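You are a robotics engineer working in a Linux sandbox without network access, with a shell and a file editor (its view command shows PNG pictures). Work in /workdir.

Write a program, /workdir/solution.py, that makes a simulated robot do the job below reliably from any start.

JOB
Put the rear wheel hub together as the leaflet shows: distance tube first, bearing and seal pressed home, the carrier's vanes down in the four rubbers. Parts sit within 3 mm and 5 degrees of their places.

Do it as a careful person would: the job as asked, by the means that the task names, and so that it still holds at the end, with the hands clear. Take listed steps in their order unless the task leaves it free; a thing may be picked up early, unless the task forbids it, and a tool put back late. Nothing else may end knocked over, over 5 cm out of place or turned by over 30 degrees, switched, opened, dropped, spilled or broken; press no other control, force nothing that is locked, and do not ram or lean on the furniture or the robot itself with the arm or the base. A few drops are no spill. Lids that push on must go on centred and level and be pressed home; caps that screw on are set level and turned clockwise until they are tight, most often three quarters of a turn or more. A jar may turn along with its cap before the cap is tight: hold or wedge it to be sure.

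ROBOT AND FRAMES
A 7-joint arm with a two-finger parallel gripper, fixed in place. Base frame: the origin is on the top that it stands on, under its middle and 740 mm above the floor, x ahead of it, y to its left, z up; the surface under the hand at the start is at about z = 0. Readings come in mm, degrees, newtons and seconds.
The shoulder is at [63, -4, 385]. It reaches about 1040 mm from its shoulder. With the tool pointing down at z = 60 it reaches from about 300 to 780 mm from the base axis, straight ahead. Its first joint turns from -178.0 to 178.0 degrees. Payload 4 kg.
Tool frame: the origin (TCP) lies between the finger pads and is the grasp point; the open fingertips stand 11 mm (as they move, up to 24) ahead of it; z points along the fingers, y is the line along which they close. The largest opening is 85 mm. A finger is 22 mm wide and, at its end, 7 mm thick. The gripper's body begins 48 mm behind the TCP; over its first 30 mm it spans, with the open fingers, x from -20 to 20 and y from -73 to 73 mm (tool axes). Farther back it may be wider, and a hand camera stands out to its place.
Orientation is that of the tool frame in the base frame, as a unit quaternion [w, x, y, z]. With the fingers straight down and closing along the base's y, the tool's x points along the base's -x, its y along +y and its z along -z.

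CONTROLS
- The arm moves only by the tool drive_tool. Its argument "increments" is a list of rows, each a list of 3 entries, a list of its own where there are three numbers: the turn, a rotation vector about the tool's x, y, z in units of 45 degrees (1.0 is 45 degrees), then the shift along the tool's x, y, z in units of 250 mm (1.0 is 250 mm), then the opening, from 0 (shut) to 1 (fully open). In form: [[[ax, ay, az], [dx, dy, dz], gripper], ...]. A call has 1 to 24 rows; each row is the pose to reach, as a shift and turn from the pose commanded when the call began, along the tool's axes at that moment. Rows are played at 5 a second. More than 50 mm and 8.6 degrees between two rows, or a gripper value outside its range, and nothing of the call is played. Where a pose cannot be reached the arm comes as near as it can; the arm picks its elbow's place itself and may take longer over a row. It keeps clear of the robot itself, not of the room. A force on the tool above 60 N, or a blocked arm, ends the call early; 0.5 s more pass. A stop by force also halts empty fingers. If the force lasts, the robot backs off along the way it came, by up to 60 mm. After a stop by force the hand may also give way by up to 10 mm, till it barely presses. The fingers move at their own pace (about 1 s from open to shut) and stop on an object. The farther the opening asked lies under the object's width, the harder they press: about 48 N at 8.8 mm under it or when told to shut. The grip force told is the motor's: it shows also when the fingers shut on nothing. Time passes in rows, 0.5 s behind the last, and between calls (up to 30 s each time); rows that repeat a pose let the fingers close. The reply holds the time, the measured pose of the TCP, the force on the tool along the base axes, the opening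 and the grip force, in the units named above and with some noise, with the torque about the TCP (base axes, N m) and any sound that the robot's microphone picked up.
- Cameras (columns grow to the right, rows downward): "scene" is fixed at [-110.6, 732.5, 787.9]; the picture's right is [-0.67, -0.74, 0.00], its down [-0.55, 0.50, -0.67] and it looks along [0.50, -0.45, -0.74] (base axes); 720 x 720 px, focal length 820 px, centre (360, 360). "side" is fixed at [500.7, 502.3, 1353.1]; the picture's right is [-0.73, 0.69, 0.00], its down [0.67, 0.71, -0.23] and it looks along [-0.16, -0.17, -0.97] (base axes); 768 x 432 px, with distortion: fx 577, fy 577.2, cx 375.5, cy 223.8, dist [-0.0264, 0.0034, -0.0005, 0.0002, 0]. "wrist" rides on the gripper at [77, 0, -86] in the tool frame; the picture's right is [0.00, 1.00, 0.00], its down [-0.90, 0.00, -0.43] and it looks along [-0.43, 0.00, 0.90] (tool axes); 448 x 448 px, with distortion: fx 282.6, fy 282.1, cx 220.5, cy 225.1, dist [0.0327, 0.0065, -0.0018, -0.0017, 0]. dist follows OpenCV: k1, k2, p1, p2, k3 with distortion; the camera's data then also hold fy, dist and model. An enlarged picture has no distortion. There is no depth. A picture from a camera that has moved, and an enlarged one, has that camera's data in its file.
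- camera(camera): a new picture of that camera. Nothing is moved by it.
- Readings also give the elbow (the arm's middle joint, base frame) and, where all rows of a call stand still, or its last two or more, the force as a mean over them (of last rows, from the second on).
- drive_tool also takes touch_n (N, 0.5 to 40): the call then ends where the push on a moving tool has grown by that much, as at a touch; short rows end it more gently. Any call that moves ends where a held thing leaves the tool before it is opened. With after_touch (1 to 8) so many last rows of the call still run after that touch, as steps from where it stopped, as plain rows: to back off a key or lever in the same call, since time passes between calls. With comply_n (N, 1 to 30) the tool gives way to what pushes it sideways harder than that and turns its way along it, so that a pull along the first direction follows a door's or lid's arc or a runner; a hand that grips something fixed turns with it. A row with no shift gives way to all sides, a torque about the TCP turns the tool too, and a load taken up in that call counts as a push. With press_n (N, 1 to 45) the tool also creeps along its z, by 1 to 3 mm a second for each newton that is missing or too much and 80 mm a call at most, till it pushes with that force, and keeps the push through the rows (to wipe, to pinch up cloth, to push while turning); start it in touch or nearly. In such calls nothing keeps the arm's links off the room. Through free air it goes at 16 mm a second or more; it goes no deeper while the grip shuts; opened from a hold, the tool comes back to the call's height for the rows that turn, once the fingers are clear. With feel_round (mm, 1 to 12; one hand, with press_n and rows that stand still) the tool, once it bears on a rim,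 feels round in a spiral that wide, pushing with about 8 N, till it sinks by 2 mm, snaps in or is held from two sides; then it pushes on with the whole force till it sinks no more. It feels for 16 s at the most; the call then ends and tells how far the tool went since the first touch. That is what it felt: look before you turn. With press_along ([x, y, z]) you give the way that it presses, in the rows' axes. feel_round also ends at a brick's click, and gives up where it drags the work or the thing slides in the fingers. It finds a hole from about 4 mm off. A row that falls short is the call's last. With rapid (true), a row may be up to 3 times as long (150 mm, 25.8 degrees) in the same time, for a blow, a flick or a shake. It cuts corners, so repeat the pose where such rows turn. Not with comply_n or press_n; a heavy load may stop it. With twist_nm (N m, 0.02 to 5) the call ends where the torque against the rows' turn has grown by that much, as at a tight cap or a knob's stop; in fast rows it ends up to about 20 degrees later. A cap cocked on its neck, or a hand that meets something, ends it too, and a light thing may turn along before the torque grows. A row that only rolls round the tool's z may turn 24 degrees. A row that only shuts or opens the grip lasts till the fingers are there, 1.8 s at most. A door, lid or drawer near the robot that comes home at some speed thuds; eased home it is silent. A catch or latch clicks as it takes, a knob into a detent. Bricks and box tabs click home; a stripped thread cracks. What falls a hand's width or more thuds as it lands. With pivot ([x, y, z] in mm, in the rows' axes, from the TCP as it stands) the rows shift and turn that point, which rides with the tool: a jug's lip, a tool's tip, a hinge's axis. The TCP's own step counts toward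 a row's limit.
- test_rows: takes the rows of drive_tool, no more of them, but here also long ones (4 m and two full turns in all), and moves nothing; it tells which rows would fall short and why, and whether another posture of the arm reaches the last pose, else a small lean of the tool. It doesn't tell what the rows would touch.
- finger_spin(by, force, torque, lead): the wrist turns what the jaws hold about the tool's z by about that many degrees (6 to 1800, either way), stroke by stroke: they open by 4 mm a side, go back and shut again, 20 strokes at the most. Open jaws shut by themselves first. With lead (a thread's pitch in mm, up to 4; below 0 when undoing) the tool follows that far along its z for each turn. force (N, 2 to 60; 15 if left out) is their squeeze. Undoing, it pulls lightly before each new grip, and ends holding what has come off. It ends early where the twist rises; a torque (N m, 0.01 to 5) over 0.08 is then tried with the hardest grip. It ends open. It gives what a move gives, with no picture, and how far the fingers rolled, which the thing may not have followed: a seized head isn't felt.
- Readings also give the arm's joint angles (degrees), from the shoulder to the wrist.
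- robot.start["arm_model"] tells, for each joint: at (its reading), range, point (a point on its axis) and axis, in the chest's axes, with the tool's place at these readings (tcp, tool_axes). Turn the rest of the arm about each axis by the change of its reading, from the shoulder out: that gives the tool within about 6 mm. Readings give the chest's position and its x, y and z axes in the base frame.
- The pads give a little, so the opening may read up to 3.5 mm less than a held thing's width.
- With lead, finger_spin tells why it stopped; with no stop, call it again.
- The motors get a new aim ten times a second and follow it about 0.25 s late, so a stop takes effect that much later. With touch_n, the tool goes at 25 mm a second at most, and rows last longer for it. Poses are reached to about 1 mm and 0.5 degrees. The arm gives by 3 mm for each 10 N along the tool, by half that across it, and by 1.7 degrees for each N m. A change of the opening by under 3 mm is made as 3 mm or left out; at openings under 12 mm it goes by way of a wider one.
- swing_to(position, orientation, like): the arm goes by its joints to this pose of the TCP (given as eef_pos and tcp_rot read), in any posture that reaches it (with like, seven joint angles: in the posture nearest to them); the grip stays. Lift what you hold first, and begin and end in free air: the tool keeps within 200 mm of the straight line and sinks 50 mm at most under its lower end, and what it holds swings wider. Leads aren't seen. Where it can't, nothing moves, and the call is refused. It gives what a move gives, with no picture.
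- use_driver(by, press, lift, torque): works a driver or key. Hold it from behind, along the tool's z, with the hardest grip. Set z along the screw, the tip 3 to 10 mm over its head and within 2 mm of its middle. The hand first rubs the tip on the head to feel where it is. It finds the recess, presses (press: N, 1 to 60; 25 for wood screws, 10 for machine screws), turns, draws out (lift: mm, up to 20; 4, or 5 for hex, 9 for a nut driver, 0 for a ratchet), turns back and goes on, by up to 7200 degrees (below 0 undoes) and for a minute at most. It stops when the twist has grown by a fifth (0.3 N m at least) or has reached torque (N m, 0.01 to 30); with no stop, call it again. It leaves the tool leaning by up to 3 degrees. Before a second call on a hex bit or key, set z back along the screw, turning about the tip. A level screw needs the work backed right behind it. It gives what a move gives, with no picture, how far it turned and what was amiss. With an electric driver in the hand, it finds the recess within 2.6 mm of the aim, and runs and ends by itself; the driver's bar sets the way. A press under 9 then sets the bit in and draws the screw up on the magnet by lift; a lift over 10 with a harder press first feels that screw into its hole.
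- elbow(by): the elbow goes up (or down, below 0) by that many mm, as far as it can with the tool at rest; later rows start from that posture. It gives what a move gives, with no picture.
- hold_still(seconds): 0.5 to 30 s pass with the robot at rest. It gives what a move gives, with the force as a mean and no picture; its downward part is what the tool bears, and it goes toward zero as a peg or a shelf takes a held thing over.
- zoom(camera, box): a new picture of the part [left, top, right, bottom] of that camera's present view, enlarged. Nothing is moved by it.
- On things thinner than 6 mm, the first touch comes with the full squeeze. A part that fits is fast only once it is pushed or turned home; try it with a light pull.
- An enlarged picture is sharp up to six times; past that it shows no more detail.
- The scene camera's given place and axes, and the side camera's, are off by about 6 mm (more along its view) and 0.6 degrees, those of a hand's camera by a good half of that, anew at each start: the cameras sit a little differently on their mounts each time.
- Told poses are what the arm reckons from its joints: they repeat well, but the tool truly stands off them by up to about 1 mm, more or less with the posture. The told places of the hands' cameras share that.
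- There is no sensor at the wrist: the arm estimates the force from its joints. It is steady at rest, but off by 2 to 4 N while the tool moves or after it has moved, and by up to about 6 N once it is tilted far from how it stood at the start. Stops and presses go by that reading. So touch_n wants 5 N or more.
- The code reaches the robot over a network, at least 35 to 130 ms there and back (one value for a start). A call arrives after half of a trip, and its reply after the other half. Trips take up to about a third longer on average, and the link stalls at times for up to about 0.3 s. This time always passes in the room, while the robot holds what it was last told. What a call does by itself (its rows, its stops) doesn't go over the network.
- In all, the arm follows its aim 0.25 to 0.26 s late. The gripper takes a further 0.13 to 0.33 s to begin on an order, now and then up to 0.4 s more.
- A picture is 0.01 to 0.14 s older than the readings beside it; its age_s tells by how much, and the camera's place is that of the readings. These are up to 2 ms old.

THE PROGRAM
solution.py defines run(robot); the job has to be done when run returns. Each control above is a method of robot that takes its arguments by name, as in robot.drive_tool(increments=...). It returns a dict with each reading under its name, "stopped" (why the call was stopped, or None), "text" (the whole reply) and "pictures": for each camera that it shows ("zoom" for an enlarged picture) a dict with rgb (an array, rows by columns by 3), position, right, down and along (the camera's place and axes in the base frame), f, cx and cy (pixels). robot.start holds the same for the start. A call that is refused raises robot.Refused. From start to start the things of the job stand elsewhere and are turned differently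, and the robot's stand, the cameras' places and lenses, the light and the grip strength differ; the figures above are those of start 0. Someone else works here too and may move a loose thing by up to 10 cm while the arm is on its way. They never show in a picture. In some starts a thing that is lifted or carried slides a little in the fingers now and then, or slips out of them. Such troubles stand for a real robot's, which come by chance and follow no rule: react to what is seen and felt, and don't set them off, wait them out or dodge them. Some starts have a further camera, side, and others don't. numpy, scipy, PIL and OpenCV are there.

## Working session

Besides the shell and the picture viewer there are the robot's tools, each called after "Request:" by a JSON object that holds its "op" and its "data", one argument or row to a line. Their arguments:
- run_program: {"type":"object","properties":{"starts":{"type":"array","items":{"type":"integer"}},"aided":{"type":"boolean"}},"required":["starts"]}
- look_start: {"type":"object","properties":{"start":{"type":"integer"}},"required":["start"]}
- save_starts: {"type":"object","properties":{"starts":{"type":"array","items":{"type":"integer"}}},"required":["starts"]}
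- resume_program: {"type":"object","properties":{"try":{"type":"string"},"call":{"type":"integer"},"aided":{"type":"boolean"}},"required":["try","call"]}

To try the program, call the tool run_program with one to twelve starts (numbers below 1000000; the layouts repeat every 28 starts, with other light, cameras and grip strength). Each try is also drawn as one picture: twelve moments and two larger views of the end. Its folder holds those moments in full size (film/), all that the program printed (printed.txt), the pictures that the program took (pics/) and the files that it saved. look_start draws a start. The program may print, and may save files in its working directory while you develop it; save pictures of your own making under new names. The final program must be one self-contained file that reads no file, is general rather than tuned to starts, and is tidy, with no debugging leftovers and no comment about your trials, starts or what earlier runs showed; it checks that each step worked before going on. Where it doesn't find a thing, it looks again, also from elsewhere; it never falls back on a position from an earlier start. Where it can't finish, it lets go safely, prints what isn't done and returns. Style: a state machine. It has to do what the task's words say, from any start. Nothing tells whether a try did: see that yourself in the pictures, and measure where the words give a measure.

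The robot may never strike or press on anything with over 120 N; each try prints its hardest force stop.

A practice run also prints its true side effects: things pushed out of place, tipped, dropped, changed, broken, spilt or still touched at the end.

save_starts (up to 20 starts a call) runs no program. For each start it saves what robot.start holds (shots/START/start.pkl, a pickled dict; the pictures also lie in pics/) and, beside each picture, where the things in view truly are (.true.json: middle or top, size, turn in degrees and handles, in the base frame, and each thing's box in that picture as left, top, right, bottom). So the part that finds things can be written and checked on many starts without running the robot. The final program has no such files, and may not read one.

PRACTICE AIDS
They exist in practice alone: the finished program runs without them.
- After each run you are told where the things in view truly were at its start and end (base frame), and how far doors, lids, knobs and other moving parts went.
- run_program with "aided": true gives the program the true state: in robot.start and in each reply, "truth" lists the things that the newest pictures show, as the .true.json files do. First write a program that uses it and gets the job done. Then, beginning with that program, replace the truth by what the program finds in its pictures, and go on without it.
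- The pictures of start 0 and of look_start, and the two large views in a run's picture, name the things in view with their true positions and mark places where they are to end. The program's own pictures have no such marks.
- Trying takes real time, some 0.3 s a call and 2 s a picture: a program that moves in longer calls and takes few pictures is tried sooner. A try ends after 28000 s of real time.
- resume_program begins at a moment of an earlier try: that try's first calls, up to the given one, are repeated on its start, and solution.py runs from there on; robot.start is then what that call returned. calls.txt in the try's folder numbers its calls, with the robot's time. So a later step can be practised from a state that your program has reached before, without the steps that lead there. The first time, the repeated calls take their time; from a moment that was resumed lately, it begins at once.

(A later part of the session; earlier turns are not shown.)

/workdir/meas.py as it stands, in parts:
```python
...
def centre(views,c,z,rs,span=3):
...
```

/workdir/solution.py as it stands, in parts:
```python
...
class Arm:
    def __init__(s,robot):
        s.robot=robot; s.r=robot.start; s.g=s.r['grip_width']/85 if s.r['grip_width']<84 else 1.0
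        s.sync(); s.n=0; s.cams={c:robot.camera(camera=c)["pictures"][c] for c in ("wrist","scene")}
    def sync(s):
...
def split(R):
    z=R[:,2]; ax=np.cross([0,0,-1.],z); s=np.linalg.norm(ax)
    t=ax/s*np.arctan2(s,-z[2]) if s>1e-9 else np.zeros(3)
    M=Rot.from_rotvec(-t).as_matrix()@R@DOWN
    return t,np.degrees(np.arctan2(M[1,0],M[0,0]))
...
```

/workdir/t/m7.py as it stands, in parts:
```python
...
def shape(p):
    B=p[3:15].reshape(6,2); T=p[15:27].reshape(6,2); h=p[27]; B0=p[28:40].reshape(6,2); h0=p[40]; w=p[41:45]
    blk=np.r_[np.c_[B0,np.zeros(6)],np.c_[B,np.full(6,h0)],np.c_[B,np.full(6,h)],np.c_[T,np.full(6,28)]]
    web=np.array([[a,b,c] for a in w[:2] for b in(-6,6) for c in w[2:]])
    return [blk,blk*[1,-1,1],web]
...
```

```bash
mkdir -p /workdir/src && cd /workdir/src && cat > a1_base.py <<'E'
"""Puts the rear wheel hub together: tube, bearing, rubbers, carrier, seal, collar.

Lengths are in mm, angles in degrees, forces in N. A pose is a 4 x 4 matrix in
the base frame. A part's own frame lies in the middle of its top face, z up.
"""
import itertools
from dataclasses import dataclass

import cv2
import numpy as np
from scipy.optimize import least_squares
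from scipy.spatial.transform import Rotation


class Setback(Exception):
    """A step did not go as planned; the state machine recovers from it."""


# ---------------------------------------------------------------- poses

def pose_of(position, rotation=np.eye(3)):
    pose = np.eye(4)
    pose[:3, :3], pose[:3, 3] = rotation, position
    return pose


def rotation_of(vector):
    return Rotation.from_rotvec(vector, degrees=True).as_matrix()


def vector_of(rotation):
    return Rotation.from_matrix(rotation).as_rotvec(degrees=True)


def twist(six):
    """The pose of a shift (first three numbers) and a rotation vector."""
    return pose_of(six[:3], rotation_of(six[3:]))


def upright(position, yaw=0.0):
    return pose_of(position, rotation_of([0, 0, yaw]))


def inverse(pose):
    return pose_of(-pose[:3, :3].T @ pose[:3, 3], pose[:3, :3].T)


def apply(pose, points):
    return np.asarray(points, float) @ pose[:3, :3].T + pose[:3, 3]


def shifted(pose, shift):
    return pose_of(pose[:3, 3] + shift, pose[:3, :3])


def raised(pose, by):
    return shifted(pose, [0, 0, by])


def wrap(angle):
    return (angle + 180) % 360 - 180


def heading(vector):
    return np.degrees(np.arctan2(vector[1], vector[0]))


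def unit(angle):
    return np.array([np.cos(np.radians(angle)), np.sin(np.radians(angle)), 0 * angle]).T


def apart(pose, other):
    """The level distance between two poses."""
    return np.linalg.norm(pose[:2, 3] - other[:2, 3])


def lean_of(pose):
    """How far the pose's z axis is off the vertical."""
    return np.degrees(np.arccos(min(abs(pose[2, 2]), 1.0)))


def pointing_down(yaw, pitch=0.0):
    """The tool's rotation with the camera out at heading yaw; pitch lowers the camera."""
    return rotation_of([0, 0, yaw]) @ np.diag([1.0, -1.0, -1.0]) @ rotation_of([0, -pitch, 0])


def tilt_and_yaw(pose):
    """Splits a tool's rotation into a tilt about a level axis and a yaw."""
    axis = np.cross([0, 0, -1.0], pose[:3, 2])
    size = np.linalg.norm(axis)
    tilt = axis / max(size, 1e-12) * np.degrees(np.arctan2(size, -pose[2, 2]))
    return tilt, heading(rotation_of(-tilt) @ pose[:3, 0])


def box_corners(*sides):
    return np.array(list(itertools.product(*sides)), float)


E
cat > a2_arm.py <<'E'
# ---------------------------------------------------------------- arm and hand

SHOULDER = np.array([60.0, 0.0, 384.8])
UPPER_ARM, FOREARM, WRIST_TO_TCP = 420.8, 314.3, 309.5
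WRIST_REACH = (268.0, 722.0)
WIDEST = 85.0
FINGER_HALF_WIDTH, FINGER_THICKNESS = 11.0, 7.0


def fingertip(opening):
    """How far the fingertips stand ahead of the TCP."""
    return 23.6 - 12.6 * (max(opening - 10, 0) / 75) ** 2


def finger_boxes(opening):
    """The fingers and their links, as x, y and z ranges in the tool frame."""
    tip, inner = fingertip(opening), opening / 2
    layers = [(FINGER_HALF_WIDTH, FINGER_THICKNESS, (tip - 10, tip)),
              (FINGER_HALF_WIDTH, 14, (tip - 37, tip - 10)), (16, 30, (-50, tip - 37))]
    return [((-half, half), (side * inner, side * (inner + thick)), span)
            for side in (-1, 1) for half, thick, span in layers]


def hand_points(opening):
    """Points that fill the hand, its camera and the wrist."""
    span = max(62, opening / 2 + 30)
    boxes = finger_boxes(opening) + [
        ((-20, 20), (-span, span), (-80, -48)), ((-38, 38), (-42, 42), (-310, -80)),
        ((62, 105), (-24, 24), (-125, -75)), ((-62, -38), (-24, 24), (-150, -90)),
        ((38, 80), (-47, 47), (-175, -145))]
    return np.concatenate([
        box_corners(*(np.linspace(a, b, int(abs(b - a) / 19) + 2) for a, b in box))
        for box in boxes])


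def wrist_of(pose):
    return pose[:3, 3] - WRIST_TO_TCP * pose[:3, 2] - SHOULDER


def posture(pose):
    """The joint angles for a tool pose with the elbow up, or None if out of reach."""
    wrist = wrist_of(pose)
    reach = np.linalg.norm(wrist)
    if not WRIST_REACH[0] <= reach <= WRIST_REACH[1]:
        return None
    azimuth = heading(wrist)
    shoulder = np.degrees(np.arccos(wrist[2] / reach) - np.arccos(
        (reach ** 2 + UPPER_ARM ** 2 - FOREARM ** 2) / (2 * reach * UPPER_ARM)))
    elbow = np.degrees(np.arccos(
        (reach ** 2 - UPPER_ARM ** 2 - FOREARM ** 2) / (2 * UPPER_ARM * FOREARM)))
    forearm = rotation_of([0, 0, azimuth]) @ rotation_of([0, shoulder + elbow, 0])
    hand = forearm.T @ pose[:3, :3]
    swivel = (heading(hand[:, 2]) + 90) % 180 - 90
    hand = rotation_of([0, 0, -swivel]) @ hand
    bend = np.degrees(np.arctan2(hand[0, 2], hand[2, 2]))
    roll = np.degrees(np.arctan2(hand[1, 0], -hand[1, 1]))
    return np.array([azimuth, shoulder, 0, elbow, -swivel, bend, roll])


class Arm:
    """Straight, guarded moves in the base frame."""

    def __init__(self, robot):
        self.robot = robot
        self.heard = ""
        self.read(robot.start)
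        self.aim = self.pose
        self.opening = min(self.width, WIDEST)

    def read(self, reply):
        w, x, y, z = reply["tcp_rot"]
        self.pose = pose_of(reply["eef_pos"], Rotation.from_quat([x, y, z, w]).as_matrix())
        self.joints = np.array(reply["joint angles"])
        self.elbow = np.array(reply["elbow"])
        self.width, self.squeeze = reply["grip_width"], reply["grip_force"]
        self.push = reply["ft_force"][2]
        self.stopped = reply.get("stopped") or ""
        self.heard += reply.get("text", "").partition("heard:")[2]

    @property
    def flipped(self):
        """Whether the wrist has turned over, which shifts the last joint by half a turn."""
        return abs(self.joints[4]) > 90

    def roll_for(self, pose):
        """The last joint's angle at a pose, or None if the arm cannot take the pose."""
        joints = posture(pose)
        if joints is None or abs(joints[5]) > 110:
            return None
        return wrap(joints[6] + 180 * self.flipped)

    def strain(self, *poses):
        """How awkward the worst of these poses is: 0 is easy, infinite is impossible."""
        rolls = [self.roll_for(pose) for pose in poses]
        if None in rolls:
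            return np.inf
        roll = np.max(np.abs(rolls))
        return (roll / 110) ** 2 + (max(roll - 140, 0) / 8) ** 2

    def drive(self, path, **options):
        """Plays poses as rows; tells whether all of them were played."""
        for first in range(0, len(path), 24):
            chunk = path[first:first + 24]
            steps = [inverse(self.aim) @ pose for pose in chunk]
            rows = [[(vector_of(step[:3, :3]) / 45).tolist(), (step[:3, 3] / 250).tolist(),
                     self.opening / WIDEST] for step in steps]
            self.read(self.robot.drive_tool(increments=rows, **options))
            self.aim = chunk[-1]
            miss = inverse(self.aim) @ self.pose
            off = np.linalg.norm(miss[:3, 3]) > 4 or np.linalg.norm(vector_of(miss[:3, :3])) > 3
            if self.stopped or off:
                self.aim = self.pose
                return False
        return True

    def path_to(self, goal, step):
        """A straight path, turning the way that keeps the last joint within its range."""
        (tilt, yaw), (end_tilt, end_yaw) = tilt_and_yaw(self.aim), tilt_and_yaw(goal)
        turn = wrap(end_yaw - yaw)
        roll, end_roll = self.roll_for(self.aim), self.roll_for(goal)
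        if abs(turn) > 10 and end_roll is not None:
            roll = self.joints[6] + (0 if roll is None else wrap(roll - self.joints[6]))
            likely = end_roll - roll + wrap(heading(wrist_of(goal)) - heading(wrist_of(self.aim)))
            turn = likely + wrap(turn - likely)
        shift = goal[:3, 3] - self.aim[:3, 3]
        count = int(max(np.linalg.norm(shift) / step,
                        (abs(turn) + np.linalg.norm(end_tilt - tilt)) / 8)) + 1
        path = [pose_of(self.aim[:3, 3] + part * shift,
                        rotation_of(tilt + part * (end_tilt - tilt))
                        @ pointing_down(yaw + part * turn))
                for part in np.linspace(0, 1, count + 1)[1:]]
        return [self.within_reach(pose) for pose in path[:-1]] + [goal, goal]

    @staticmethod
    def within_reach(pose):
        """Moves a waypoint level, so that the wrist is neither too near nor too far."""
        wrist = wrist_of(pose)
        level = np.linalg.norm(wrist[:2])
        near, far = (np.sqrt(max(reach ** 2 - wrist[2] ** 2, 150 ** 2)) for reach in WRIST_REACH)
        return shifted(pose, unit(heading(wrist)) * (np.clip(level, near, far) - level))

    def move(self, goal, step=35):
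        """Goes to a pose through free air."""
        for _ in range(3):
            if self.drive(self.path_to(goal, step)):
                return
            if self.stopped:
                raise Setback(f"a move was {self.stopped}")
        raise Setback("the arm fell short of a pose")

    def settle(self, goal, within=0.3):
        """Goes to a nearby pose and trims out what the joints leave over."""
        self.move(goal, step=15)
        for _ in range(4):
            shift = goal[:3, 3] - self.pose[:3, 3]
            turn = vector_of(goal[:3, :3] @ self.pose[:3, :3].T)
            if np.linalg.norm(shift[:2]) < within and np.abs(turn).max() < within:
                break
            self.drive([pose_of(self.aim[:3, 3] + 0.8 * shift,
                                rotation_of(0.8 * turn) @ self.aim[:3, :3])] * 2)

    def lower(self, height, touch=8, step=4):
        """Lowers the TCP to a height or to a touch; returns what is left of the way."""
        goal = raised(self.aim, height - self.pose[2, 3])
        self.drive(self.path_to(goal, step), touch_n=touch)
        return self.pose[2, 3] - height

    def lift(self, by, step=15):
        self.move(raised(self.aim, by + self.pose[2, 3] - self.aim[2, 3]), step)

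    def grip(self, opening):
        self.opening = float(np.clip(opening, 0, WIDEST))
        for _ in range(2):
            if self.drive([self.aim] * 3):
                break

    def press(self, force, seconds=2.0):
        """Pushes straight down with a force; returns the height that the TCP comes to."""
        down = self.aim[:3, :3].T @ [0, 0, -1.0]
        self.drive([self.aim] * int(5 * seconds), press_n=force, press_along=down.tolist())
        self.aim = raised(self.pose, -0.45 * force)
        return self.pose[2, 3]

    def elbow_up(self):
        """Brings the elbow back over the arm if it has wandered to a side."""
        if abs((self.elbow - SHOULDER) @ unit(heading(wrist_of(self.pose)) + 90)) > 110:
            self.read(self.robot.elbow(by=300))

    def turn_wrist_back(self, pose):
        """Swings by the joints into the plain posture at a pose high in free air."""
        x, y, z, w = Rotation.from_matrix(pose[:3, :3]).as_quat()
        self.read(self.robot.swing_to(position=pose[:3, 3].tolist(), orientation=[w, x, y, z],
                                      like=posture(pose).tolist()))
        self.aim = self.pose


E
cd /workdir; cat src/a1_base.py src/a2_arm.py > t/core.py; cd t; python3 - <<'E'
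from core import *
def P(p,q):
    w,x,y,z=q; return pose_of(p,Rotation.from_quat([x,y,z,w]).as_matrix())
print(posture(P([424.2,353.5,274.7],[0,0,1,0])).round(1),[39.0, 33.9, -8.2, 85.1, 5.3, 61.4, 131.7])
print(posture(P([272.7,-370.1,368.9],[0,0,1,0])).round(1),[-57.5, 18.1, 3.8, 91.7, -1.2, 70.3, -118.5])
T=pose_of([500,0,100],pointing_down(0,20)); print(apply(T,[77,0,-86]),T[:3,2],posture(T).round(1))
T=pose_of([500,0,100],pointing_down(90,20)); print(posture(T).round(1), tilt_and_yaw(T))
# check with arm model FK
import pickle
m=pickle.load(open('../shots/13/start.pkl','rb'))['arm_model']
def fk(q):
    M=np.eye(4)
    for a,p,ax,v in zip(m['at'],m['point'],m['axis'],q):
        R=rotation_of(np.array(ax)*(v-a)); M=M@pose_of(np.array(p)-R@p,R)
    return apply(M,m['tcp'])+[0,0,384.8],M[:3,:3]@np.array(m['tool_axes']).T
p,R=fk(posture(T)); print(p.round(1),vector_of(R@T[:3,:3].T).round(1))
print(len(hand_points(40)))
E
```

```text
[ 44.1  33.5   0.   85.3  -0.   61.2 135.9] [39.0, 33.9, -8.2, 85.1, 5.3, 61.4, 131.7]
[ -60.1   18.1    0.    91.6   -0.    70.2 -119.9] [-57.5, 18.1, 3.8, 91.7, -1.2, 70.3, -118.5]
[601.77006413   0.         154.47801435] [-0.34202014  0.         -0.93969262] [ 0.  54.4  0.  85.2 -0.  60.4  0. ]
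[ 13.5  47.3   0.  105.6  33.6  36.9  47.7] (array([-2.0000000e+01,  4.4408921e-15,  0.0000000e+00]), np.float64(89.99999999999999))
[499.6   1.3  99.8] [ 0. -0. -0.]
910
```

```bash
cd /workdir/src && cat > a4_view.py <<'E'
# ---------------------------------------------------------------- pictures

def blurred(image, sigma):
    return cv2.GaussianBlur(image, (0, 0), sigma)


def sample(image, pixels, outside=0.0):
    """The image's values at an array of pixel positions with two leading axes."""
    pixels = np.clip(pixels, -99, 9999).astype(np.float32)
    return cv2.remap(image, pixels[..., 0], pixels[..., 1], cv2.INTER_LINEAR,
                     borderValue=(outside,) * 4)


def slopes(logs, sigma):
    """Steps in brightness and in warmth, along the columns and along the rows."""
    smooth = blurred(np.dstack([logs.mean(axis=2), logs[..., 2] - logs[..., 0]]), sigma)
    return [2.5 * sigma * np.gradient(smooth, axis=axis) for axis in (1, 0)]


def edge_field(logs, sigma):
    """Per pixel the doubled direction of its edge, of length 0 (none) to 1 (clear)."""
    across, down = slopes(logs, sigma)
    xx, yy, xy = ((a * b).sum(axis=2) for a, b in ((across, across), (down, down), (across, down)))
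    return np.dstack([xx - yy, 2 * xy]) / (xx + yy + 0.13 ** 2)[..., None]


class View:
    """A picture without distortion, and where it was taken from."""

    def __init__(self, picture, eye, tool=None):
        self.rgb, self.eye, self.tool = picture["rgb"], eye, tool
        self.focal = picture["f"]
        self.centre = np.array([picture["cx"], picture["cy"]]) - 0.5
        self.logs = np.log(self.rgb.astype(np.float32) + 6)
        self.clear = np.zeros(self.rgb.shape[:2], np.float32)
        self.clear[3:-3, 3:-3] = 1

    def pixels_of(self, local):
        return self.centre + self.focal * local[..., :2] / np.maximum(local[..., 2:], 1)

    def project(self, points):
        return self.pixels_of(apply(inverse(self.eye), points))

    def point_at(self, pixel, height):
        ray = self.eye[:3, :3] @ np.append((pixel - self.centre) / self.focal, 1)
        return self.eye[:3, 3] + ray * (height - self.eye[2, 3]) / ray[2]

    def scale_at(self, point):
        """Pixels per mm at a point."""
        return self.focal / max(apply(inverse(self.eye), point)[2], 1)

    def hide(self, points):
        """Marks what a convex body covers as not to be looked at."""
        pixels = np.clip(self.project(points), -2e4, 2e4).astype(np.int32)
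        cv2.fillConvexPoly(self.clear, cv2.convexHull(pixels), 0)

    def sees(self, points):
        return sample(self.clear, self.project(points).reshape(1, -1, 2))[0] > 0.9


class Eyes:
    """Takes views with the scene camera and with the wrist camera."""

    def __init__(self, robot, arm):
        self.robot, self.arm = robot, arm
        self.whole = {name: robot.camera(camera=name)["pictures"][name]
                      for name in ("scene", "wrist")}
        self.told_mount = inverse(arm.pose) @ self.told_eye(self.whole["wrist"])
        self.mount = self.told_mount

    @staticmethod
    def told_eye(picture):
        axes = np.array([picture[key] for key in ("right", "down", "along")], float)
        return pose_of(picture["position"], Rotation.from_matrix(axes.T).as_matrix())

    def zoom(self, camera, eye, point, size):
        """A picture of so many mm around a point, or of all that the camera sees."""
        whole = View(self.whole[camera], eye)
        limit = np.array(whole.rgb.shape[1::-1])
        half, middle = limit.min() / 2 - 0.01, limit / 2
        if point is not None:
            half = np.clip(whole.scale_at(point) * size / 2, half / 6, half)
            middle = np.clip(whole.project(point), half, limit - half)
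        box = [*(middle - half).tolist(), *(middle + half).tolist()]
        return self.robot.zoom(camera=camera, box=box)["pictures"]["zoom"]

    def scene(self, point=None, size=None):
        picture = self.zoom("scene", self.told_eye(self.whole["scene"]), point, size)
        return View(picture, self.told_eye(picture))

    def wrist(self, point=None, size=None):
        picture = self.zoom("wrist", self.arm.pose @ self.mount, point, size)
        # The camera's axes are told with more digits than the tool's quaternion.
        tool = pose_of(self.arm.pose[:3, 3],
                       (self.told_eye(picture) @ inverse(self.told_mount))[:3, :3])
        view = View(picture, tool @ self.mount, tool)
        for box in finger_boxes(self.arm.width):
            view.hide(apply(tool, box_corners(*box)))
        return view


E
cd /workdir; cat > e8.py <<'E'
import pickle
def run(robot):
    arm=Arm(robot); eyes=Eyes(robot,arm); D={}; T={}
    zoom=robot.zoom
    def zz(**k):
        r=zoom(**k)
        for t in r['truth']: T[(t['name'],tuple(t['centre']))]=t
        return r
    robot.zoom=zz
    def keep(n,v): D[n]=dict(rgb=v.rgb,f=v.focal,cx=v.centre[0]+.5,cy=v.centre[1]+.5,eye=v.eye,tool=v.tool,w=arm.width)
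    keep('scene',eyes.scene())
    H=np.array([t for t in T.values() if 'hub' in t['name']][0]['centre'],float); H[2]=78
    az=heading(H-SHOULDER)
    arm.move(raised(arm.pose,max(340-arm.pose[2,3],1)))
    def over(P,z,spin=0):
        a=heading(P-SHOULDER)+spin
        for pitch in sorted(range(-45,31,3),key=lambda p:abs(p+15)):
            R=pointing_down(a,pitch); G=pose_of(np.r_[P[:2],z]-R@[77,0,-86],R)
            if posture(G) is not None: return G
    arm.move(over(H,480)); keep('wide',eyes.wrist()); keep('widehub',eyes.wrist(H,200))
    keep('scene1',eyes.scene())
    for k,(i,j) in enumerate(((1,1),(1,-1),(-1,1),(-1,-1))):
        e=Eyes.told_eye(eyes.whole['scene']); keep('tile%d'%k,eyes.scene(e[:3,3]+1000*e[:3,2]+(i*e[:3,0]+j*e[:3,1])*1000*160/eyes.whole['scene']['f'],1000*400/eyes.whole['scene']['f']))
    for k,(sp,z,pitch,dx,dy) in enumerate([(0,200,0,0,0),(0,125,0,0,0),(90,125,0,0,0),(90,190,0,45,50),(-90,190,0,45,-50),(-90,125,0,0,0),(0,150,-22,0,0)]):
        R=pointing_down(az+sp,pitch); G=pose_of(np.r_[H[:2],z]-R@[dx,dy,0],R)
        if posture(G) is None: continue
        arm.move(G); arm.elbow_up(); keep('cal%d'%k,eyes.wrist(H,150))
    arm.move(over(H,380)); keep('hubtop',eyes.wrist(H,160))
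    parts=[t for t in T.values() if any(n in t['name'] for n in ('tube','rubber','carrier','collar','bearing','seal'))]
    parts.sort(key=lambda t:heading(np.array(t['centre'])-SHOULDER))
    for k,t in enumerate(parts):
        P=np.array(t['centre'],float); P[2]=t['size'][2]; G=over(P,370)
        if G is None: print('no look',t['name'],P); continue
        arm.move(G); arm.elbow_up(); n=t['name'].split()[-1]+str(k)
        keep('near_'+n,eyes.wrist(P,420)); keep('close_'+n,eyes.wrist(P,t['size'][1]+50)); D['close_'+n]['truth']=t; D['near_'+n]['truth']=t
    print(len(parts),arm.joints)
    pickle.dump(dict(views=D,truth=list(T.values()),told=eyes.told_mount),open('data.pkl','wb'))
E
cat src/a1_base.py src/a2_arm.py src/a4_view.py e8.py > solution.py
```

```text
(no output)
```

Request:
{"op": "run_program", "data": {
  "starts": [0,1],
  "aided": true
}}

```text
start 0: the program ran to its end; ended at 44 s after 53 calls; force stops 0; side effects: none; picture: runs/013_start0/film.png
truly, at the start (base frame, mm): rear wheel hub middle [299.0, 231.0, 39.0], turned -96.0 degrees; long distance tube middle [144.0, 176.0, 28.0], turned 48.0 degrees; sprocket carrier middle [112.0, 306.0, 27.0], turned 6.0 degrees; gold axle collar middle [577.0, 142.0, 13.0], turned -50.0 degrees; black damper rubber middle [367.0, 379.0, 14.0], turned -15.0 degrees; black damper rubber middle [294.0, 82.0, 14.0], turned 77.0 degrees; black damper rubber middle [492.0, 261.0, 14.0], turned -90.0 degrees; black damper rubber middle [549.0, 347.0, 14.0], turned 28.0 degrees; wheel bearing middle [432.0, 354.0, 6.0], turned 5.0 degrees; brown dust seal middle [259.0, 386.0, 5.0], turned -133.0 degrees
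truly, at the end (base frame, mm): rear wheel hub middle [299.0, 231.0, 39.0], turned -96.0 degrees; long distance tube middle [144.0, 176.0, 28.0], turned 48.0 degrees; sprocket carrier middle [112.0, 306.0, 27.0], turned 6.0 degrees; gold axle collar middle [577.0, 142.0, 13.0], turned -50.0 degrees; black damper rubber middle [367.0, 379.0, 14.0], turned -15.0 degrees; black damper rubber middle [294.0, 82.0, 14.0], turned 77.0 degrees; black damper rubber middle [492.0, 261.0, 14.0], turned -90.0 degrees; black damper rubber middle [549.0, 347.0, 14.0], turned 28.0 degrees; wheel bearing middle [432.0, 354.0, 6.0], turned 5.0 degrees; brown dust seal middle [259.0, 386.0, 5.0], turned -133.0 degrees
9 [ 61.   -2.3 -17.9 138.4  -1.8  34.7   2.8]

start 1: the program ran to its end; ended at 56 s after 57 calls; force stops 0; side effects: none; picture: runs/013_start1/film.png
truly, at the start (base frame, mm): rear wheel hub middle [422.0, -293.0, 39.0], turned -27.0 degrees; long distance tube middle [435.0, -433.0, 28.0], turned 104.0 degrees; sprocket carrier middle [785.0, -185.0, 27.0], turned -19.0 degrees; gold axle collar middle [608.0, -374.0, 13.0], turned -145.0 degrees; black damper rubber middle [410.0, -149.0, 14.0], turned 108.0 degrees; black damper rubber middle [134.0, -192.0, 14.0], turned -30.0 degrees; black damper rubber middle [254.0, -200.0, 14.0], turned -63.0 degrees; black damper rubber middle [209.0, -322.0, 14.0], turned 136.0 degrees; wheel bearing middle [572.0, -243.0, 6.0], turned 91.0 degrees; brown dust seal middle [705.0, -329.0, 5.0], turned -29.0 degrees
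truly, at the end (base frame, mm): rear wheel hub middle [422.0, -293.0, 39.0], turned -27.0 degrees; long distance tube middle [435.0, -433.0, 28.0], turned 104.0 degrees; sprocket carrier middle [785.0, -185.0, 27.0], turned -19.0 degrees; gold axle collar middle [608.0, -374.0, 13.0], turned -145.0 degrees; black damper rubber middle [410.0, -149.0, 14.0], turned 108.0 degrees; black damper rubber middle [134.0, -192.0, 14.0], turned -30.0 degrees; black damper rubber middle [254.0, -200.0, 14.0], turned -63.0 degrees; black damper rubber middle [209.0, -322.0, 14.0], turned 136.0 degrees; wheel bearing middle [572.0, -243.0, 6.0], turned 91.0 degrees; brown dust seal middle [705.0, -329.0, 5.0], turned -29.0 degrees; leaflet middle [407.0, 54.0, 133.0], turned 1.0 degrees
9 [-28.5  53.2 -34.4  58.2  32.2  61.4 -17.1]
```

Request:
{"op": "run_program", "data": {
  "starts": [30,31,32,33,34,35,36,37,38,39,40,41],
  "aided": true
}}

```text
start 30: the program ran to its end; ended at 52 s after 56 calls; force stops 0; side effects: none; picture: runs/014_start30/film.png
truly, at the start (base frame, mm): rear wheel hub middle [443.0, 166.0, 39.0], turned 165.0 degrees; long distance tube middle [728.0, 206.0, 28.0], turned 126.0 degrees; sprocket carrier middle [627.0, 332.0, 27.0], turned -170.0 degrees; gold axle collar middle [529.0, -44.0, 13.0], turned 54.0 degrees; black damper rubber middle [383.0, -52.0, 14.0], turned -2.0 degrees; black damper rubber middle [296.0, -172.0, 14.0], turned -144.0 degrees; black damper rubber middle [467.0, -86.0, 14.0], turned -42.0 degrees; black damper rubber middle [291.0, 61.0, 14.0], turned 135.0 degrees; wheel bearing middle [618.0, 84.0, 6.0], turned 108.0 degrees; brown dust seal middle [802.0, 257.0, 5.0], turned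 47.0 degrees; leaflet middle [242.0, 348.0, 133.0], turned 53.0 degrees
truly, at the end (base frame, mm): rear wheel hub middle [443.0, 166.0, 39.0], turned 165.0 degrees; long distance tube middle [728.0, 206.0, 28.0], turned 126.0 degrees; sprocket carrier middle [627.0, 332.0, 27.0], turned -170.0 degrees; gold axle collar middle [529.0, -44.0, 13.0], turned 54.0 degrees; black damper rubber middle [383.0, -52.0, 14.0], turned -2.0 degrees; black damper rubber middle [296.0, -172.0, 14.0], turned -144.0 degrees; black damper rubber middle [467.0, -86.0, 14.0], turned -42.0 degrees; black damper rubber middle [291.0, 61.0, 14.0], turned 135.0 degrees; wheel bearing middle [618.0, 84.0, 6.0], turned 108.0 degrees; brown dust seal middle [802.0, 257.0, 5.0], turned 47.0 degrees; leaflet middle [242.0, 348.0, 133.0], turned 53.0 degrees
9 [33.6 36.5  5.4 83.5 -4.5 45.   3.3]

start 31: the program ran to its end; ended at 47 s after 56 calls; force stops 0; side effects: none; picture: runs/014_start31/film.png
truly, at the start (base frame, mm): rear wheel hub middle [482.0, 200.0, 39.0], turned -172.0 degrees; long distance tube middle [335.0, 317.0, 28.0], turned 41.0 degrees; sprocket carrier middle [191.0, 208.0, 27.0], turned -9.0 degrees; gold axle collar middle [45.0, 328.0, 13.0], turned 167.0 degrees; black damper rubber middle [645.0, 155.0, 14.0], turned 104.0 degrees; black damper rubber middle [394.0, 370.0, 14.0], turned 162.0 degrees; black damper rubber middle [335.0, 172.0, 14.0], turned 24.0 degrees; black damper rubber middle [484.0, 376.0, 14.0], turned 16.0 degrees; wheel bearing middle [298.0, 395.0, 6.0], turned -95.0 degrees; brown dust seal middle [44.0, 239.0, 5.0], turned -171.0 degrees
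truly, at the end (base frame, mm): rear wheel hub middle [482.0, 200.0, 39.0], turned -172.0 degrees; long distance tube middle [335.0, 317.0, 28.0], turned 41.0 degrees; sprocket carrier middle [191.0, 208.0, 27.0], turned -9.0 degrees; gold axle collar middle [45.0, 328.0, 13.0], turned 167.0 degrees; black damper rubber middle [645.0, 155.0, 14.0], turned 104.0 degrees; black damper rubber middle [394.0, 370.0, 14.0], turned 162.0 degrees; black damper rubber middle [335.0, 172.0, 14.0], turned 24.0 degrees; black damper rubber middle [484.0, 376.0, 14.0], turned 16.0 degrees; wheel bearing middle [298.0, 395.0, 6.0], turned -95.0 degrees; brown dust seal middle [44.0, 239.0, 5.0], turned -171.0 degrees
9 [ 46.4 -11.1 -38.2 138.5  -8.   53.3  14.8]

start 32: the program ran to its end; ended at 54 s after 56 calls; force stops 0; side effects: none; picture: runs/014_start32/film.png
truly, at the start (base frame, mm): rear wheel hub middle [426.0, -270.0, 39.0], turned -172.0 degrees; long distance tube middle [725.0, -388.0, 28.0], turned -180.0 degrees; sprocket carrier middle [665.0, -177.0, 27.0], turned -37.0 degrees; gold axle collar middle [80.0, -192.0, 13.0], turned -5.0 degrees; black damper rubber middle [252.0, -243.0, 14.0], turned -72.0 degrees; black damper rubber middle [369.0, -417.0, 14.0], turned -85.0 degrees; black damper rubber middle [100.0, -258.0, 14.0], turned 71.0 degrees; black damper rubber middle [347.0, -117.0, 14.0], turned 164.0 degrees; wheel bearing middle [508.0, -415.0, 6.0], turned 61.0 degrees; brown dust seal middle [575.0, -389.0, 5.0], turned -11.0 degrees
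truly, at the end (base frame, mm): rear wheel hub middle [426.0, -270.0, 39.0], turned -172.0 degrees; long distance tube middle [725.0, -388.0, 28.0], turned -180.0 degrees; sprocket carrier middle [665.0, -177.0, 27.0], turned -37.0 degrees; gold axle collar middle [80.0, -192.0, 13.0], turned -5.0 degrees; black damper rubber middle [252.0, -243.0, 14.0], turned -72.0 degrees; black damper rubber middle [369.0, -417.0, 14.0], turned -85.0 degrees; black damper rubber middle [100.0, -258.0, 14.0], turned 71.0 degrees; black damper rubber middle [347.0, -117.0, 14.0], turned 164.0 degrees; wheel bearing middle [508.0, -415.0, 6.0], turned 61.0 degrees; brown dust seal middle [575.0, -389.0, 5.0], turned -11.0 degrees; leaflet middle [457.0, 76.0, 133.0], turned -10.0 degrees
9 [-36.5  38.3 -33.5  87.8  29.8  47.  -23.2]

start 33: the program ran to its end; ended at 49 s after 55 calls; force stops 0; side effects: none; picture: runs/014_start33/film.png
truly, at the start (base frame, mm): rear wheel hub middle [416.0, -252.0, 39.0], turned 10.0 degrees; long distance tube middle [507.0, -418.0, 28.0], turned -135.0 degrees; sprocket carrier middle [628.0, -259.0, 27.0], turned 70.0 degrees; gold axle collar middle [335.0, -386.0, 13.0], turned -41.0 degrees; black damper rubber middle [240.0, -214.0, 14.0], turned 67.0 degrees; black damper rubber middle [179.0, -391.0, 14.0], turned 86.0 degrees; black damper rubber middle [505.0, -106.0, 14.0], turned 98.0 degrees; black damper rubber middle [372.0, -92.0, 14.0], turned 165.0 degrees; wheel bearing middle [577.0, -398.0, 6.0], turned 40.0 degrees; brown dust seal middle [795.0, -399.0, 5.0], turned -123.0 degrees; leaflet middle [422.0, 85.0, 133.0], turned -4.0 degrees
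truly, at the end (base frame, mm): rear wheel hub middle [416.0, -252.0, 39.0], turned 10.0 degrees; long distance tube middle [507.0, -418.0, 28.0], turned -135.0 degrees; sprocket carrier middle [628.0, -259.0, 27.0], turned 70.0 degrees; gold axle collar middle [335.0, -386.0, 13.0], turned -41.0 degrees; black damper rubber middle [240.0, -214.0, 14.0], turned 67.0 degrees; black damper rubber middle [179.0, -391.0, 14.0], turned 86.0 degrees; black damper rubber middle [505.0, -106.0, 14.0], turned 98.0 degrees; black damper rubber middle [372.0, -92.0, 14.0], turned 165.0 degrees; wheel bearing middle [577.0, -398.0, 6.0], turned 40.0 degrees; brown dust seal middle [795.0, -399.0, 5.0], turned -123.0 degrees; leaflet middle [422.0, 85.0, 133.0], turned -4.0 degrees
9 [-16.1  14.8  -2.9 121.1   1.3  29.1  -0.9]

start 34: the program ran to its end; ended at 48 s after 56 calls; force stops 0; side effects: none; picture: runs/014_start34/film.png
truly, at the start (base frame, mm): rear wheel hub middle [452.0, 167.0, 39.0], turned 35.0 degrees; long distance tube middle [643.0, 165.0, 28.0], turned -109.0 degrees; sprocket carrier middle [612.0, 392.0, 27.0], turned -42.0 degrees; gold axle collar middle [295.0, -172.0, 13.0], turned 97.0 degrees; black damper rubber middle [310.0, 48.0, 14.0], turned -157.0 degrees; black damper rubber middle [427.0, -104.0, 14.0], turned -172.0 degrees; black damper rubber middle [468.0, -38.0, 14.0], turned 43.0 degrees; black damper rubber middle [343.0, -124.0, 14.0], turned 43.0 degrees; wheel bearing middle [630.0, 236.0, 6.0], turned -16.0 degrees; brown dust seal middle [601.0, 128.0, 5.0], turned 135.0 degrees; leaflet middle [235.0, 303.0, 133.0], turned 57.0 degrees
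truly, at the end (base frame, mm): rear wheel hub middle [452.0, 167.0, 39.0], turned 35.0 degrees; long distance tube middle [643.0, 165.0, 28.0], turned -109.0 degrees; sprocket carrier middle [612.0, 392.0, 27.0], turned -42.0 degrees; gold axle collar middle [295.0, -172.0, 13.0], turned 97.0 degrees; black damper rubber middle [310.0, 48.0, 14.0], turned -157.0 degrees; black damper rubber middle [427.0, -104.0, 14.0], turned -172.0 degrees; black damper rubber middle [468.0, -38.0, 14.0], turned 43.0 degrees; black damper rubber middle [343.0, -124.0, 14.0], turned 43.0 degrees; wheel bearing middle [630.0, 236.0, 6.0], turned -16.0 degrees; brown dust seal middle [601.0, 128.0, 5.0], turned 135.0 degrees; leaflet middle [235.0, 303.0, 133.0], turned 57.0 degrees
9 [34.  39.4 -2.4 77.9  2.4 47.9 -1.9]

start 35: the program ran to its end; ended at 51 s after 57 calls; force stops 0; side effects: none; picture: runs/014_start35/film.png
truly, at the start (base frame, mm): rear wheel hub middle [460.0, 113.0, 39.0], turned 144.0 degrees; long distance tube middle [586.0, 192.0, 28.0], turned 124.0 degrees; sprocket carrier middle [705.0, 407.0, 27.0], turned 78.0 degrees; gold axle collar middle [499.0, -36.0, 13.0], turned -25.0 degrees; black damper rubber middle [376.0, 211.0, 14.0], turned -56.0 degrees; black damper rubber middle [381.0, -132.0, 14.0], turned 129.0 degrees; black damper rubber middle [585.0, 70.0, 14.0], turned 139.0 degrees; black damper rubber middle [311.0, 7.0, 14.0], turned -49.0 degrees; wheel bearing middle [596.0, 312.0, 6.0], turned 32.0 degrees; brown dust seal middle [504.0, 322.0, 5.0], turned -60.0 degrees
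truly, at the end (base frame, mm): rear wheel hub middle [460.0, 113.0, 39.0], turned 144.0 degrees; long distance tube middle [586.0, 192.0, 28.0], turned 124.0 degrees; sprocket carrier middle [705.0, 407.0, 27.0], turned 78.0 degrees; gold axle collar middle [499.0, -36.0, 13.0], turned -25.0 degrees; black damper rubber middle [376.0, 211.0, 14.0], turned -56.0 degrees; black damper rubber middle [381.0, -132.0, 14.0], turned 129.0 degrees; black damper rubber middle [585.0, 70.0, 14.0], turned 139.0 degrees; black damper rubber middle [311.0, 7.0, 14.0], turned -49.0 degrees; wheel bearing middle [596.0, 312.0, 6.0], turned 32.0 degrees; brown dust seal middle [504.0, 322.0, 5.0], turned -60.0 degrees; leaflet middle [265.0, 370.0, 133.0], turned 48.0 degrees
9 [ 27.9  25.4 -11.  104.7   8.6  35.8  -8.1]

start 36: the program ran to its end; ended at 51 s after 56 calls; force stops 0; side effects: none; picture: runs/014_start36/film.png
truly, at the start (base frame, mm): rear wheel hub middle [509.0, 175.0, 39.0], turned 45.0 degrees; long distance tube middle [486.0, 21.0, 28.0], turned -31.0 degrees; sprocket carrier middle [626.0, 379.0, 27.0], turned -69.0 degrees; gold axle collar middle [585.0, -4.0, 13.0], turned 84.0 degrees; black damper rubber middle [363.0, 135.0, 14.0], turned -124.0 degrees; black damper rubber middle [325.0, -112.0, 14.0], turned -7.0 degrees; black damper rubber middle [401.0, -3.0, 14.0], turned -142.0 degrees; black damper rubber middle [313.0, 60.0, 14.0], turned -33.0 degrees; wheel bearing middle [608.0, 56.0, 6.0], turned 32.0 degrees; brown dust seal middle [677.0, 146.0, 5.0], turned 172.0 degrees
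truly, at the end (base frame, mm): rear wheel hub middle [509.0, 175.0, 39.0], turned 45.0 degrees; long distance tube middle [486.0, 21.0, 28.0], turned -31.0 degrees; sprocket carrier middle [626.0, 379.0, 27.0], turned -69.0 degrees; gold axle collar middle [585.0, -4.0, 13.0], turned 84.0 degrees; black damper rubber middle [363.0, 135.0, 14.0], turned -124.0 degrees; black damper rubber middle [325.0, -112.0, 14.0], turned -7.0 degrees; black damper rubber middle [401.0, -3.0, 14.0], turned -142.0 degrees; black damper rubber middle [313.0, 60.0, 14.0], turned -33.0 degrees; wheel bearing middle [608.0, 56.0, 6.0], turned 32.0 degrees; brown dust seal middle [677.0, 146.0, 5.0], turned 172.0 degrees; leaflet middle [306.0, 390.0, 133.0], turned 21.0 degrees
9 [35.8 39.7  3.8 77.3 -3.4 48.1  2.4]

start 37: the program ran to its end; ended at 52 s after 55 calls; force stops 0; side effects: none; picture: runs/014_start37/film.png
truly, at the start (base frame, mm): rear wheel hub middle [448.0, -272.0, 39.0], turned 4.0 degrees; long distance tube middle [538.0, -399.0, 28.0], turned 141.0 degrees; sprocket carrier middle [660.0, -207.0, 27.0], turned 132.0 degrees; gold axle collar middle [165.0, -230.0, 13.0], turned 68.0 degrees; black damper rubber middle [269.0, -149.0, 14.0], turned 63.0 degrees; black damper rubber middle [265.0, -285.0, 14.0], turned 171.0 degrees; black damper rubber middle [174.0, -299.0, 14.0], turned -57.0 degrees; black damper rubber middle [468.0, -135.0, 14.0], turned 63.0 degrees; wheel bearing middle [759.0, -372.0, 6.0], turned -20.0 degrees; brown dust seal middle [657.0, -375.0, 5.0], turned -116.0 degrees; leaflet middle [454.0, 41.0, 133.0], turned -10.0 degrees
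truly, at the end (base frame, mm): rear wheel hub middle [448.0, -272.0, 39.0], turned 4.0 degrees; long distance tube middle [538.0, -399.0, 28.0], turned 141.0 degrees; sprocket carrier middle [660.0, -207.0, 27.0], turned 132.0 degrees; gold axle collar middle [165.0, -230.0, 13.0], turned 68.0 degrees; black damper rubber middle [269.0, -149.0, 14.0], turned 63.0 degrees; black damper rubber middle [265.0, -285.0, 14.0], turned 171.0 degrees; black damper rubber middle [174.0, -299.0, 14.0], turned -57.0 degrees; black damper rubber middle [468.0, -135.0, 14.0], turned 63.0 degrees; wheel bearing middle [759.0, -372.0, 6.0], turned -20.0 degrees; brown dust seal middle [657.0, -375.0, 5.0], turned -116.0 degrees; leaflet middle [454.0, 41.0, 133.0], turned -10.0 degrees
9 [-37.4  12.9 -22.1 125.5  11.7  27.7 -11.6]

start 38: the program crashed; ended at 55 s after 55 calls; force stops 0; side effects: none; picture: runs/014_start38/film.png
truly, at the start (base frame, mm): rear wheel hub middle [427.0, -270.0, 39.0], turned 175.0 degrees; long distance tube middle [328.0, -425.0, 28.0], turned -80.0 degrees; sprocket carrier middle [667.0, -177.0, 27.0], turned -67.0 degrees; gold axle collar middle [609.0, -381.0, 13.0], turned 89.0 degrees; black damper rubber middle [266.0, -350.0, 14.0], turned -165.0 degrees; black damper rubber middle [265.0, -269.0, 14.0], turned -95.0 degrees; black damper rubber middle [205.0, -193.0, 14.0], turned -66.0 degrees; black damper rubber middle [194.0, -37.0, 14.0], turned 83.0 degrees; wheel bearing middle [671.0, -355.0, 6.0], turned -54.0 degrees; brown dust seal middle [429.0, -398.0, 5.0], turned 17.0 degrees; leaflet middle [469.0, 68.0, 133.0], turned 5.0 degrees
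truly, at the end (base frame, mm): rear wheel hub middle [427.0, -270.0, 39.0], turned 175.0 degrees; long distance tube middle [328.0, -425.0, 28.0], turned -80.0 degrees; sprocket carrier middle [667.0, -177.0, 27.0], turned -67.0 degrees; gold axle collar middle [609.0, -381.0, 13.0], turned 89.0 degrees; black damper rubber middle [266.0, -350.0, 14.0], turned -165.0 degrees; black damper rubber middle [265.0, -269.0, 14.0], turned -95.0 degrees; black damper rubber middle [205.0, -193.0, 14.0], turned -66.0 degrees; black damper rubber middle [194.0, -37.0, 14.0], turned 83.0 degrees; wheel bearing middle [671.0, -355.0, 6.0], turned -54.0 degrees; brown dust seal middle [429.0, -398.0, 5.0], turned 17.0 degrees; black flange nut middle [-40.0, -155.0, 7.0], turned 0.0 degrees; white guide shoe middle [-30.0, -246.0, 9.0], turned 90.0 degrees; leaflet middle [469.0, 68.0, 133.0], turned 5.0 degrees; white guide shoe middle [-80.0, -246.0, 9.0], turned 90.0 degrees; ramp plate middle [-160.0, -140.0, 8.0], turned 0.0 degrees
Traceback (most recent call last):
  File "solution.py", line 429, in run
    arm.move(G); arm.elbow_up(); n=t['name'].split()[-1]+str(k)
    ~~~~~~~~^^^
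  File "solution.py", line 247, in move
    raise Setback("the arm fell short of a pose")
<run_path>.Setback: the arm fell short of a pose

start 39: the program crashed; ended at 44 s after 44 calls; force stops 0; side effects: none; picture: runs/014_start39/film.png
truly, at the start (base frame, mm): rear wheel hub middle [418.0, 180.0, 39.0], turned 146.0 degrees; long distance tube middle [726.0, 233.0, 28.0], turned -128.0 degrees; sprocket carrier middle [590.0, 299.0, 27.0], turned 104.0 degrees; gold axle collar middle [559.0, -48.0, 13.0], turned -82.0 degrees; black damper rubber middle [507.0, 33.0, 14.0], turned -58.0 degrees; black damper rubber middle [331.0, -144.0, 14.0], turned 121.0 degrees; black damper rubber middle [370.0, 9.0, 14.0], turned -110.0 degrees; black damper rubber middle [225.0, 15.0, 14.0], turned -45.0 degrees; wheel bearing middle [593.0, 101.0, 6.0], turned 151.0 degrees; brown dust seal middle [778.0, 315.0, 5.0], turned 66.0 degrees; leaflet middle [263.0, 337.0, 133.0], turned 47.0 degrees
truly, at the end (base frame, mm): rear wheel hub middle [418.0, 180.0, 39.0], turned 146.0 degrees; long distance tube middle [726.0, 233.0, 28.0], turned -128.0 degrees; sprocket carrier middle [590.0, 299.0, 27.0], turned 104.0 degrees; gold axle collar middle [559.0, -48.0, 13.0], turned -82.0 degrees; black damper rubber middle [507.0, 33.0, 14.0], turned -58.0 degrees; black damper rubber middle [331.0, -144.0, 14.0], turned 121.0 degrees; black damper rubber middle [370.0, 9.0, 14.0], turned -110.0 degrees; black damper rubber middle [225.0, 15.0, 14.0], turned -45.0 degrees; wheel bearing middle [593.0, 101.0, 6.0], turned 151.0 degrees; brown dust seal middle [778.0, 315.0, 5.0], turned 66.0 degrees; black flange nut middle [81.0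, -138.0, 7.0], turned 45.0 degrees; white guide shoe middle [153.0, -195.0, 9.0], turned 135.0 degrees; white guide shoe middle [117.0, -230.0, 9.0], turned 135.0 degrees; ramp plate middle [-14.0, -212.0, 8.0], turned 45.0 degrees; white guide shoe middle [82.0, -266.0, 9.0], turned 135.0 degrees; leaflet middle [263.0, 337.0, 133.0], turned 47.0 degrees
Traceback (most recent call last):
  File "solution.py", line 429, in run
    arm.move(G); arm.elbow_up(); n=t['name'].split()[-1]+str(k)
    ~~~~~~~~^^^
  File "solution.py", line 247, in move
    raise Setback("the arm fell short of a pose")
<run_path>.Setback: the arm fell short of a pose

start 40: the program ran to its end; ended at 44 s after 55 calls; force stops 0; side effects: none; picture: runs/014_start40/film.png
truly, at the start (base frame, mm): rear wheel hub middle [251.0, 407.0, 39.0], turned 19.0 degrees; long distance tube middle [412.0, 611.0, 28.0], turned -58.0 degrees; sprocket carrier middle [199.0, 700.0, 27.0], turned -105.0 degrees; gold axle collar middle [247.0, 137.0, 13.0], turned 37.0 degrees; black damper rubber middle [114.0, 387.0, 14.0], turned 6.0 degrees; black damper rubber middle [280.0, 228.0, 14.0], turned 67.0 degrees; black damper rubber middle [383.0, 194.0, 14.0], turned -13.0 degrees; black damper rubber middle [391.0, 349.0, 14.0], turned -7.0 degrees; wheel bearing middle [345.0, 582.0, 6.0], turned -178.0 degrees; brown dust seal middle [351.0, 648.0, 5.0], turned 179.0 degrees; leaflet middle [-89.0, 462.0, 133.0], turned 100.0 degrees
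truly, at the end (base frame, mm): rear wheel hub middle [251.0, 407.0, 39.0], turned 19.0 degrees; long distance tube middle [412.0, 611.0, 28.0], turned -58.0 degrees; sprocket carrier middle [199.0, 700.0, 27.0], turned -105.0 degrees; gold axle collar middle [247.0, 137.0, 13.0], turned 37.0 degrees; black damper rubber middle [114.0, 387.0, 14.0], turned 6.0 degrees; black damper rubber middle [280.0, 228.0, 14.0], turned 67.0 degrees; black damper rubber middle [383.0, 194.0, 14.0], turned -13.0 degrees; black damper rubber middle [391.0, 349.0, 14.0], turned -7.0 degrees; wheel bearing middle [345.0, 582.0, 6.0], turned -178.0 degrees; brown dust seal middle [351.0, 648.0, 5.0], turned 179.0 degrees; leaflet middle [-89.0, 462.0, 133.0], turned 100.0 degrees
9 [ 79.8   7.   -2.4 132.    1.   25.8  -0.9]

start 41: the program crashed; ended at 47 s after 45 calls; force stops 0; side effects: none; picture: runs/014_start41/film.png
truly, at the start (base frame, mm): rear wheel hub middle [456.0, -236.0, 39.0], turned 156.0 degrees; long distance tube middle [676.0, -399.0, 28.0], turned 28.0 degrees; sprocket carrier middle [670.0, -229.0, 27.0], turned 166.0 degrees; gold axle collar middle [191.0, -124.0, 13.0], turned 108.0 degrees; black damper rubber middle [112.0, -227.0, 14.0], turned -125.0 degrees; black damper rubber middle [209.0, -256.0, 14.0], turned 77.0 degrees; black damper rubber middle [297.0, -286.0, 14.0], turned 7.0 degrees; black damper rubber middle [290.0, -116.0, 14.0], turned -106.0 degrees; wheel bearing middle [342.0, -383.0, 6.0], turned -139.0 degrees; brown dust seal middle [514.0, -412.0, 5.0], turned 180.0 degrees; white guide shoe middle [-30.0, -246.0, 9.0], turned 90.0 degrees
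truly, at the end (base frame, mm): rear wheel hub middle [456.0, -236.0, 39.0], turned 156.0 degrees; long distance tube middle [676.0, -399.0, 28.0], turned 28.0 degrees; sprocket carrier middle [670.0, -229.0, 27.0], turned 166.0 degrees; gold axle collar middle [191.0, -124.0, 13.0], turned 108.0 degrees; black damper rubber middle [112.0, -227.0, 14.0], turned -125.0 degrees; black damper rubber middle [209.0, -256.0, 14.0], turned 77.0 degrees; black damper rubber middle [297.0, -286.0, 14.0], turned 7.0 degrees; black damper rubber middle [290.0, -116.0, 14.0], turned -106.0 degrees; wheel bearing middle [342.0, -383.0, 6.0], turned -139.0 degrees; brown dust seal middle [514.0, -412.0, 5.0], turned 180.0 degrees; black flange nut middle [-40.0, -155.0, 7.0], turned 0.0 degrees; white guide shoe middle [-30.0, -246.0, 9.0], turned 90.0 degrees; leaflet middle [438.0, 32.0, 133.0], turned -3.0 degrees; white guide shoe middle [-80.0, -246.0, 9.0], turned 90.0 degrees; ramp plate middle [-160.0, -140.0, 8.0], turned 0.0 degrees; white guide shoe middle [-130.0, -246.0, 9.0], turned 90.0 degrees
Traceback (most recent call last):
  File "solution.py", line 429, in run
    arm.move(G); arm.elbow_up(); n=t['name'].split()[-1]+str(k)
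    ~~~~~~~~^^^
  File "solution.py", line 247, in move
    raise Setback("the arm fell short of a pose")
<run_path>.Setback: the arm fell short of a pose
```

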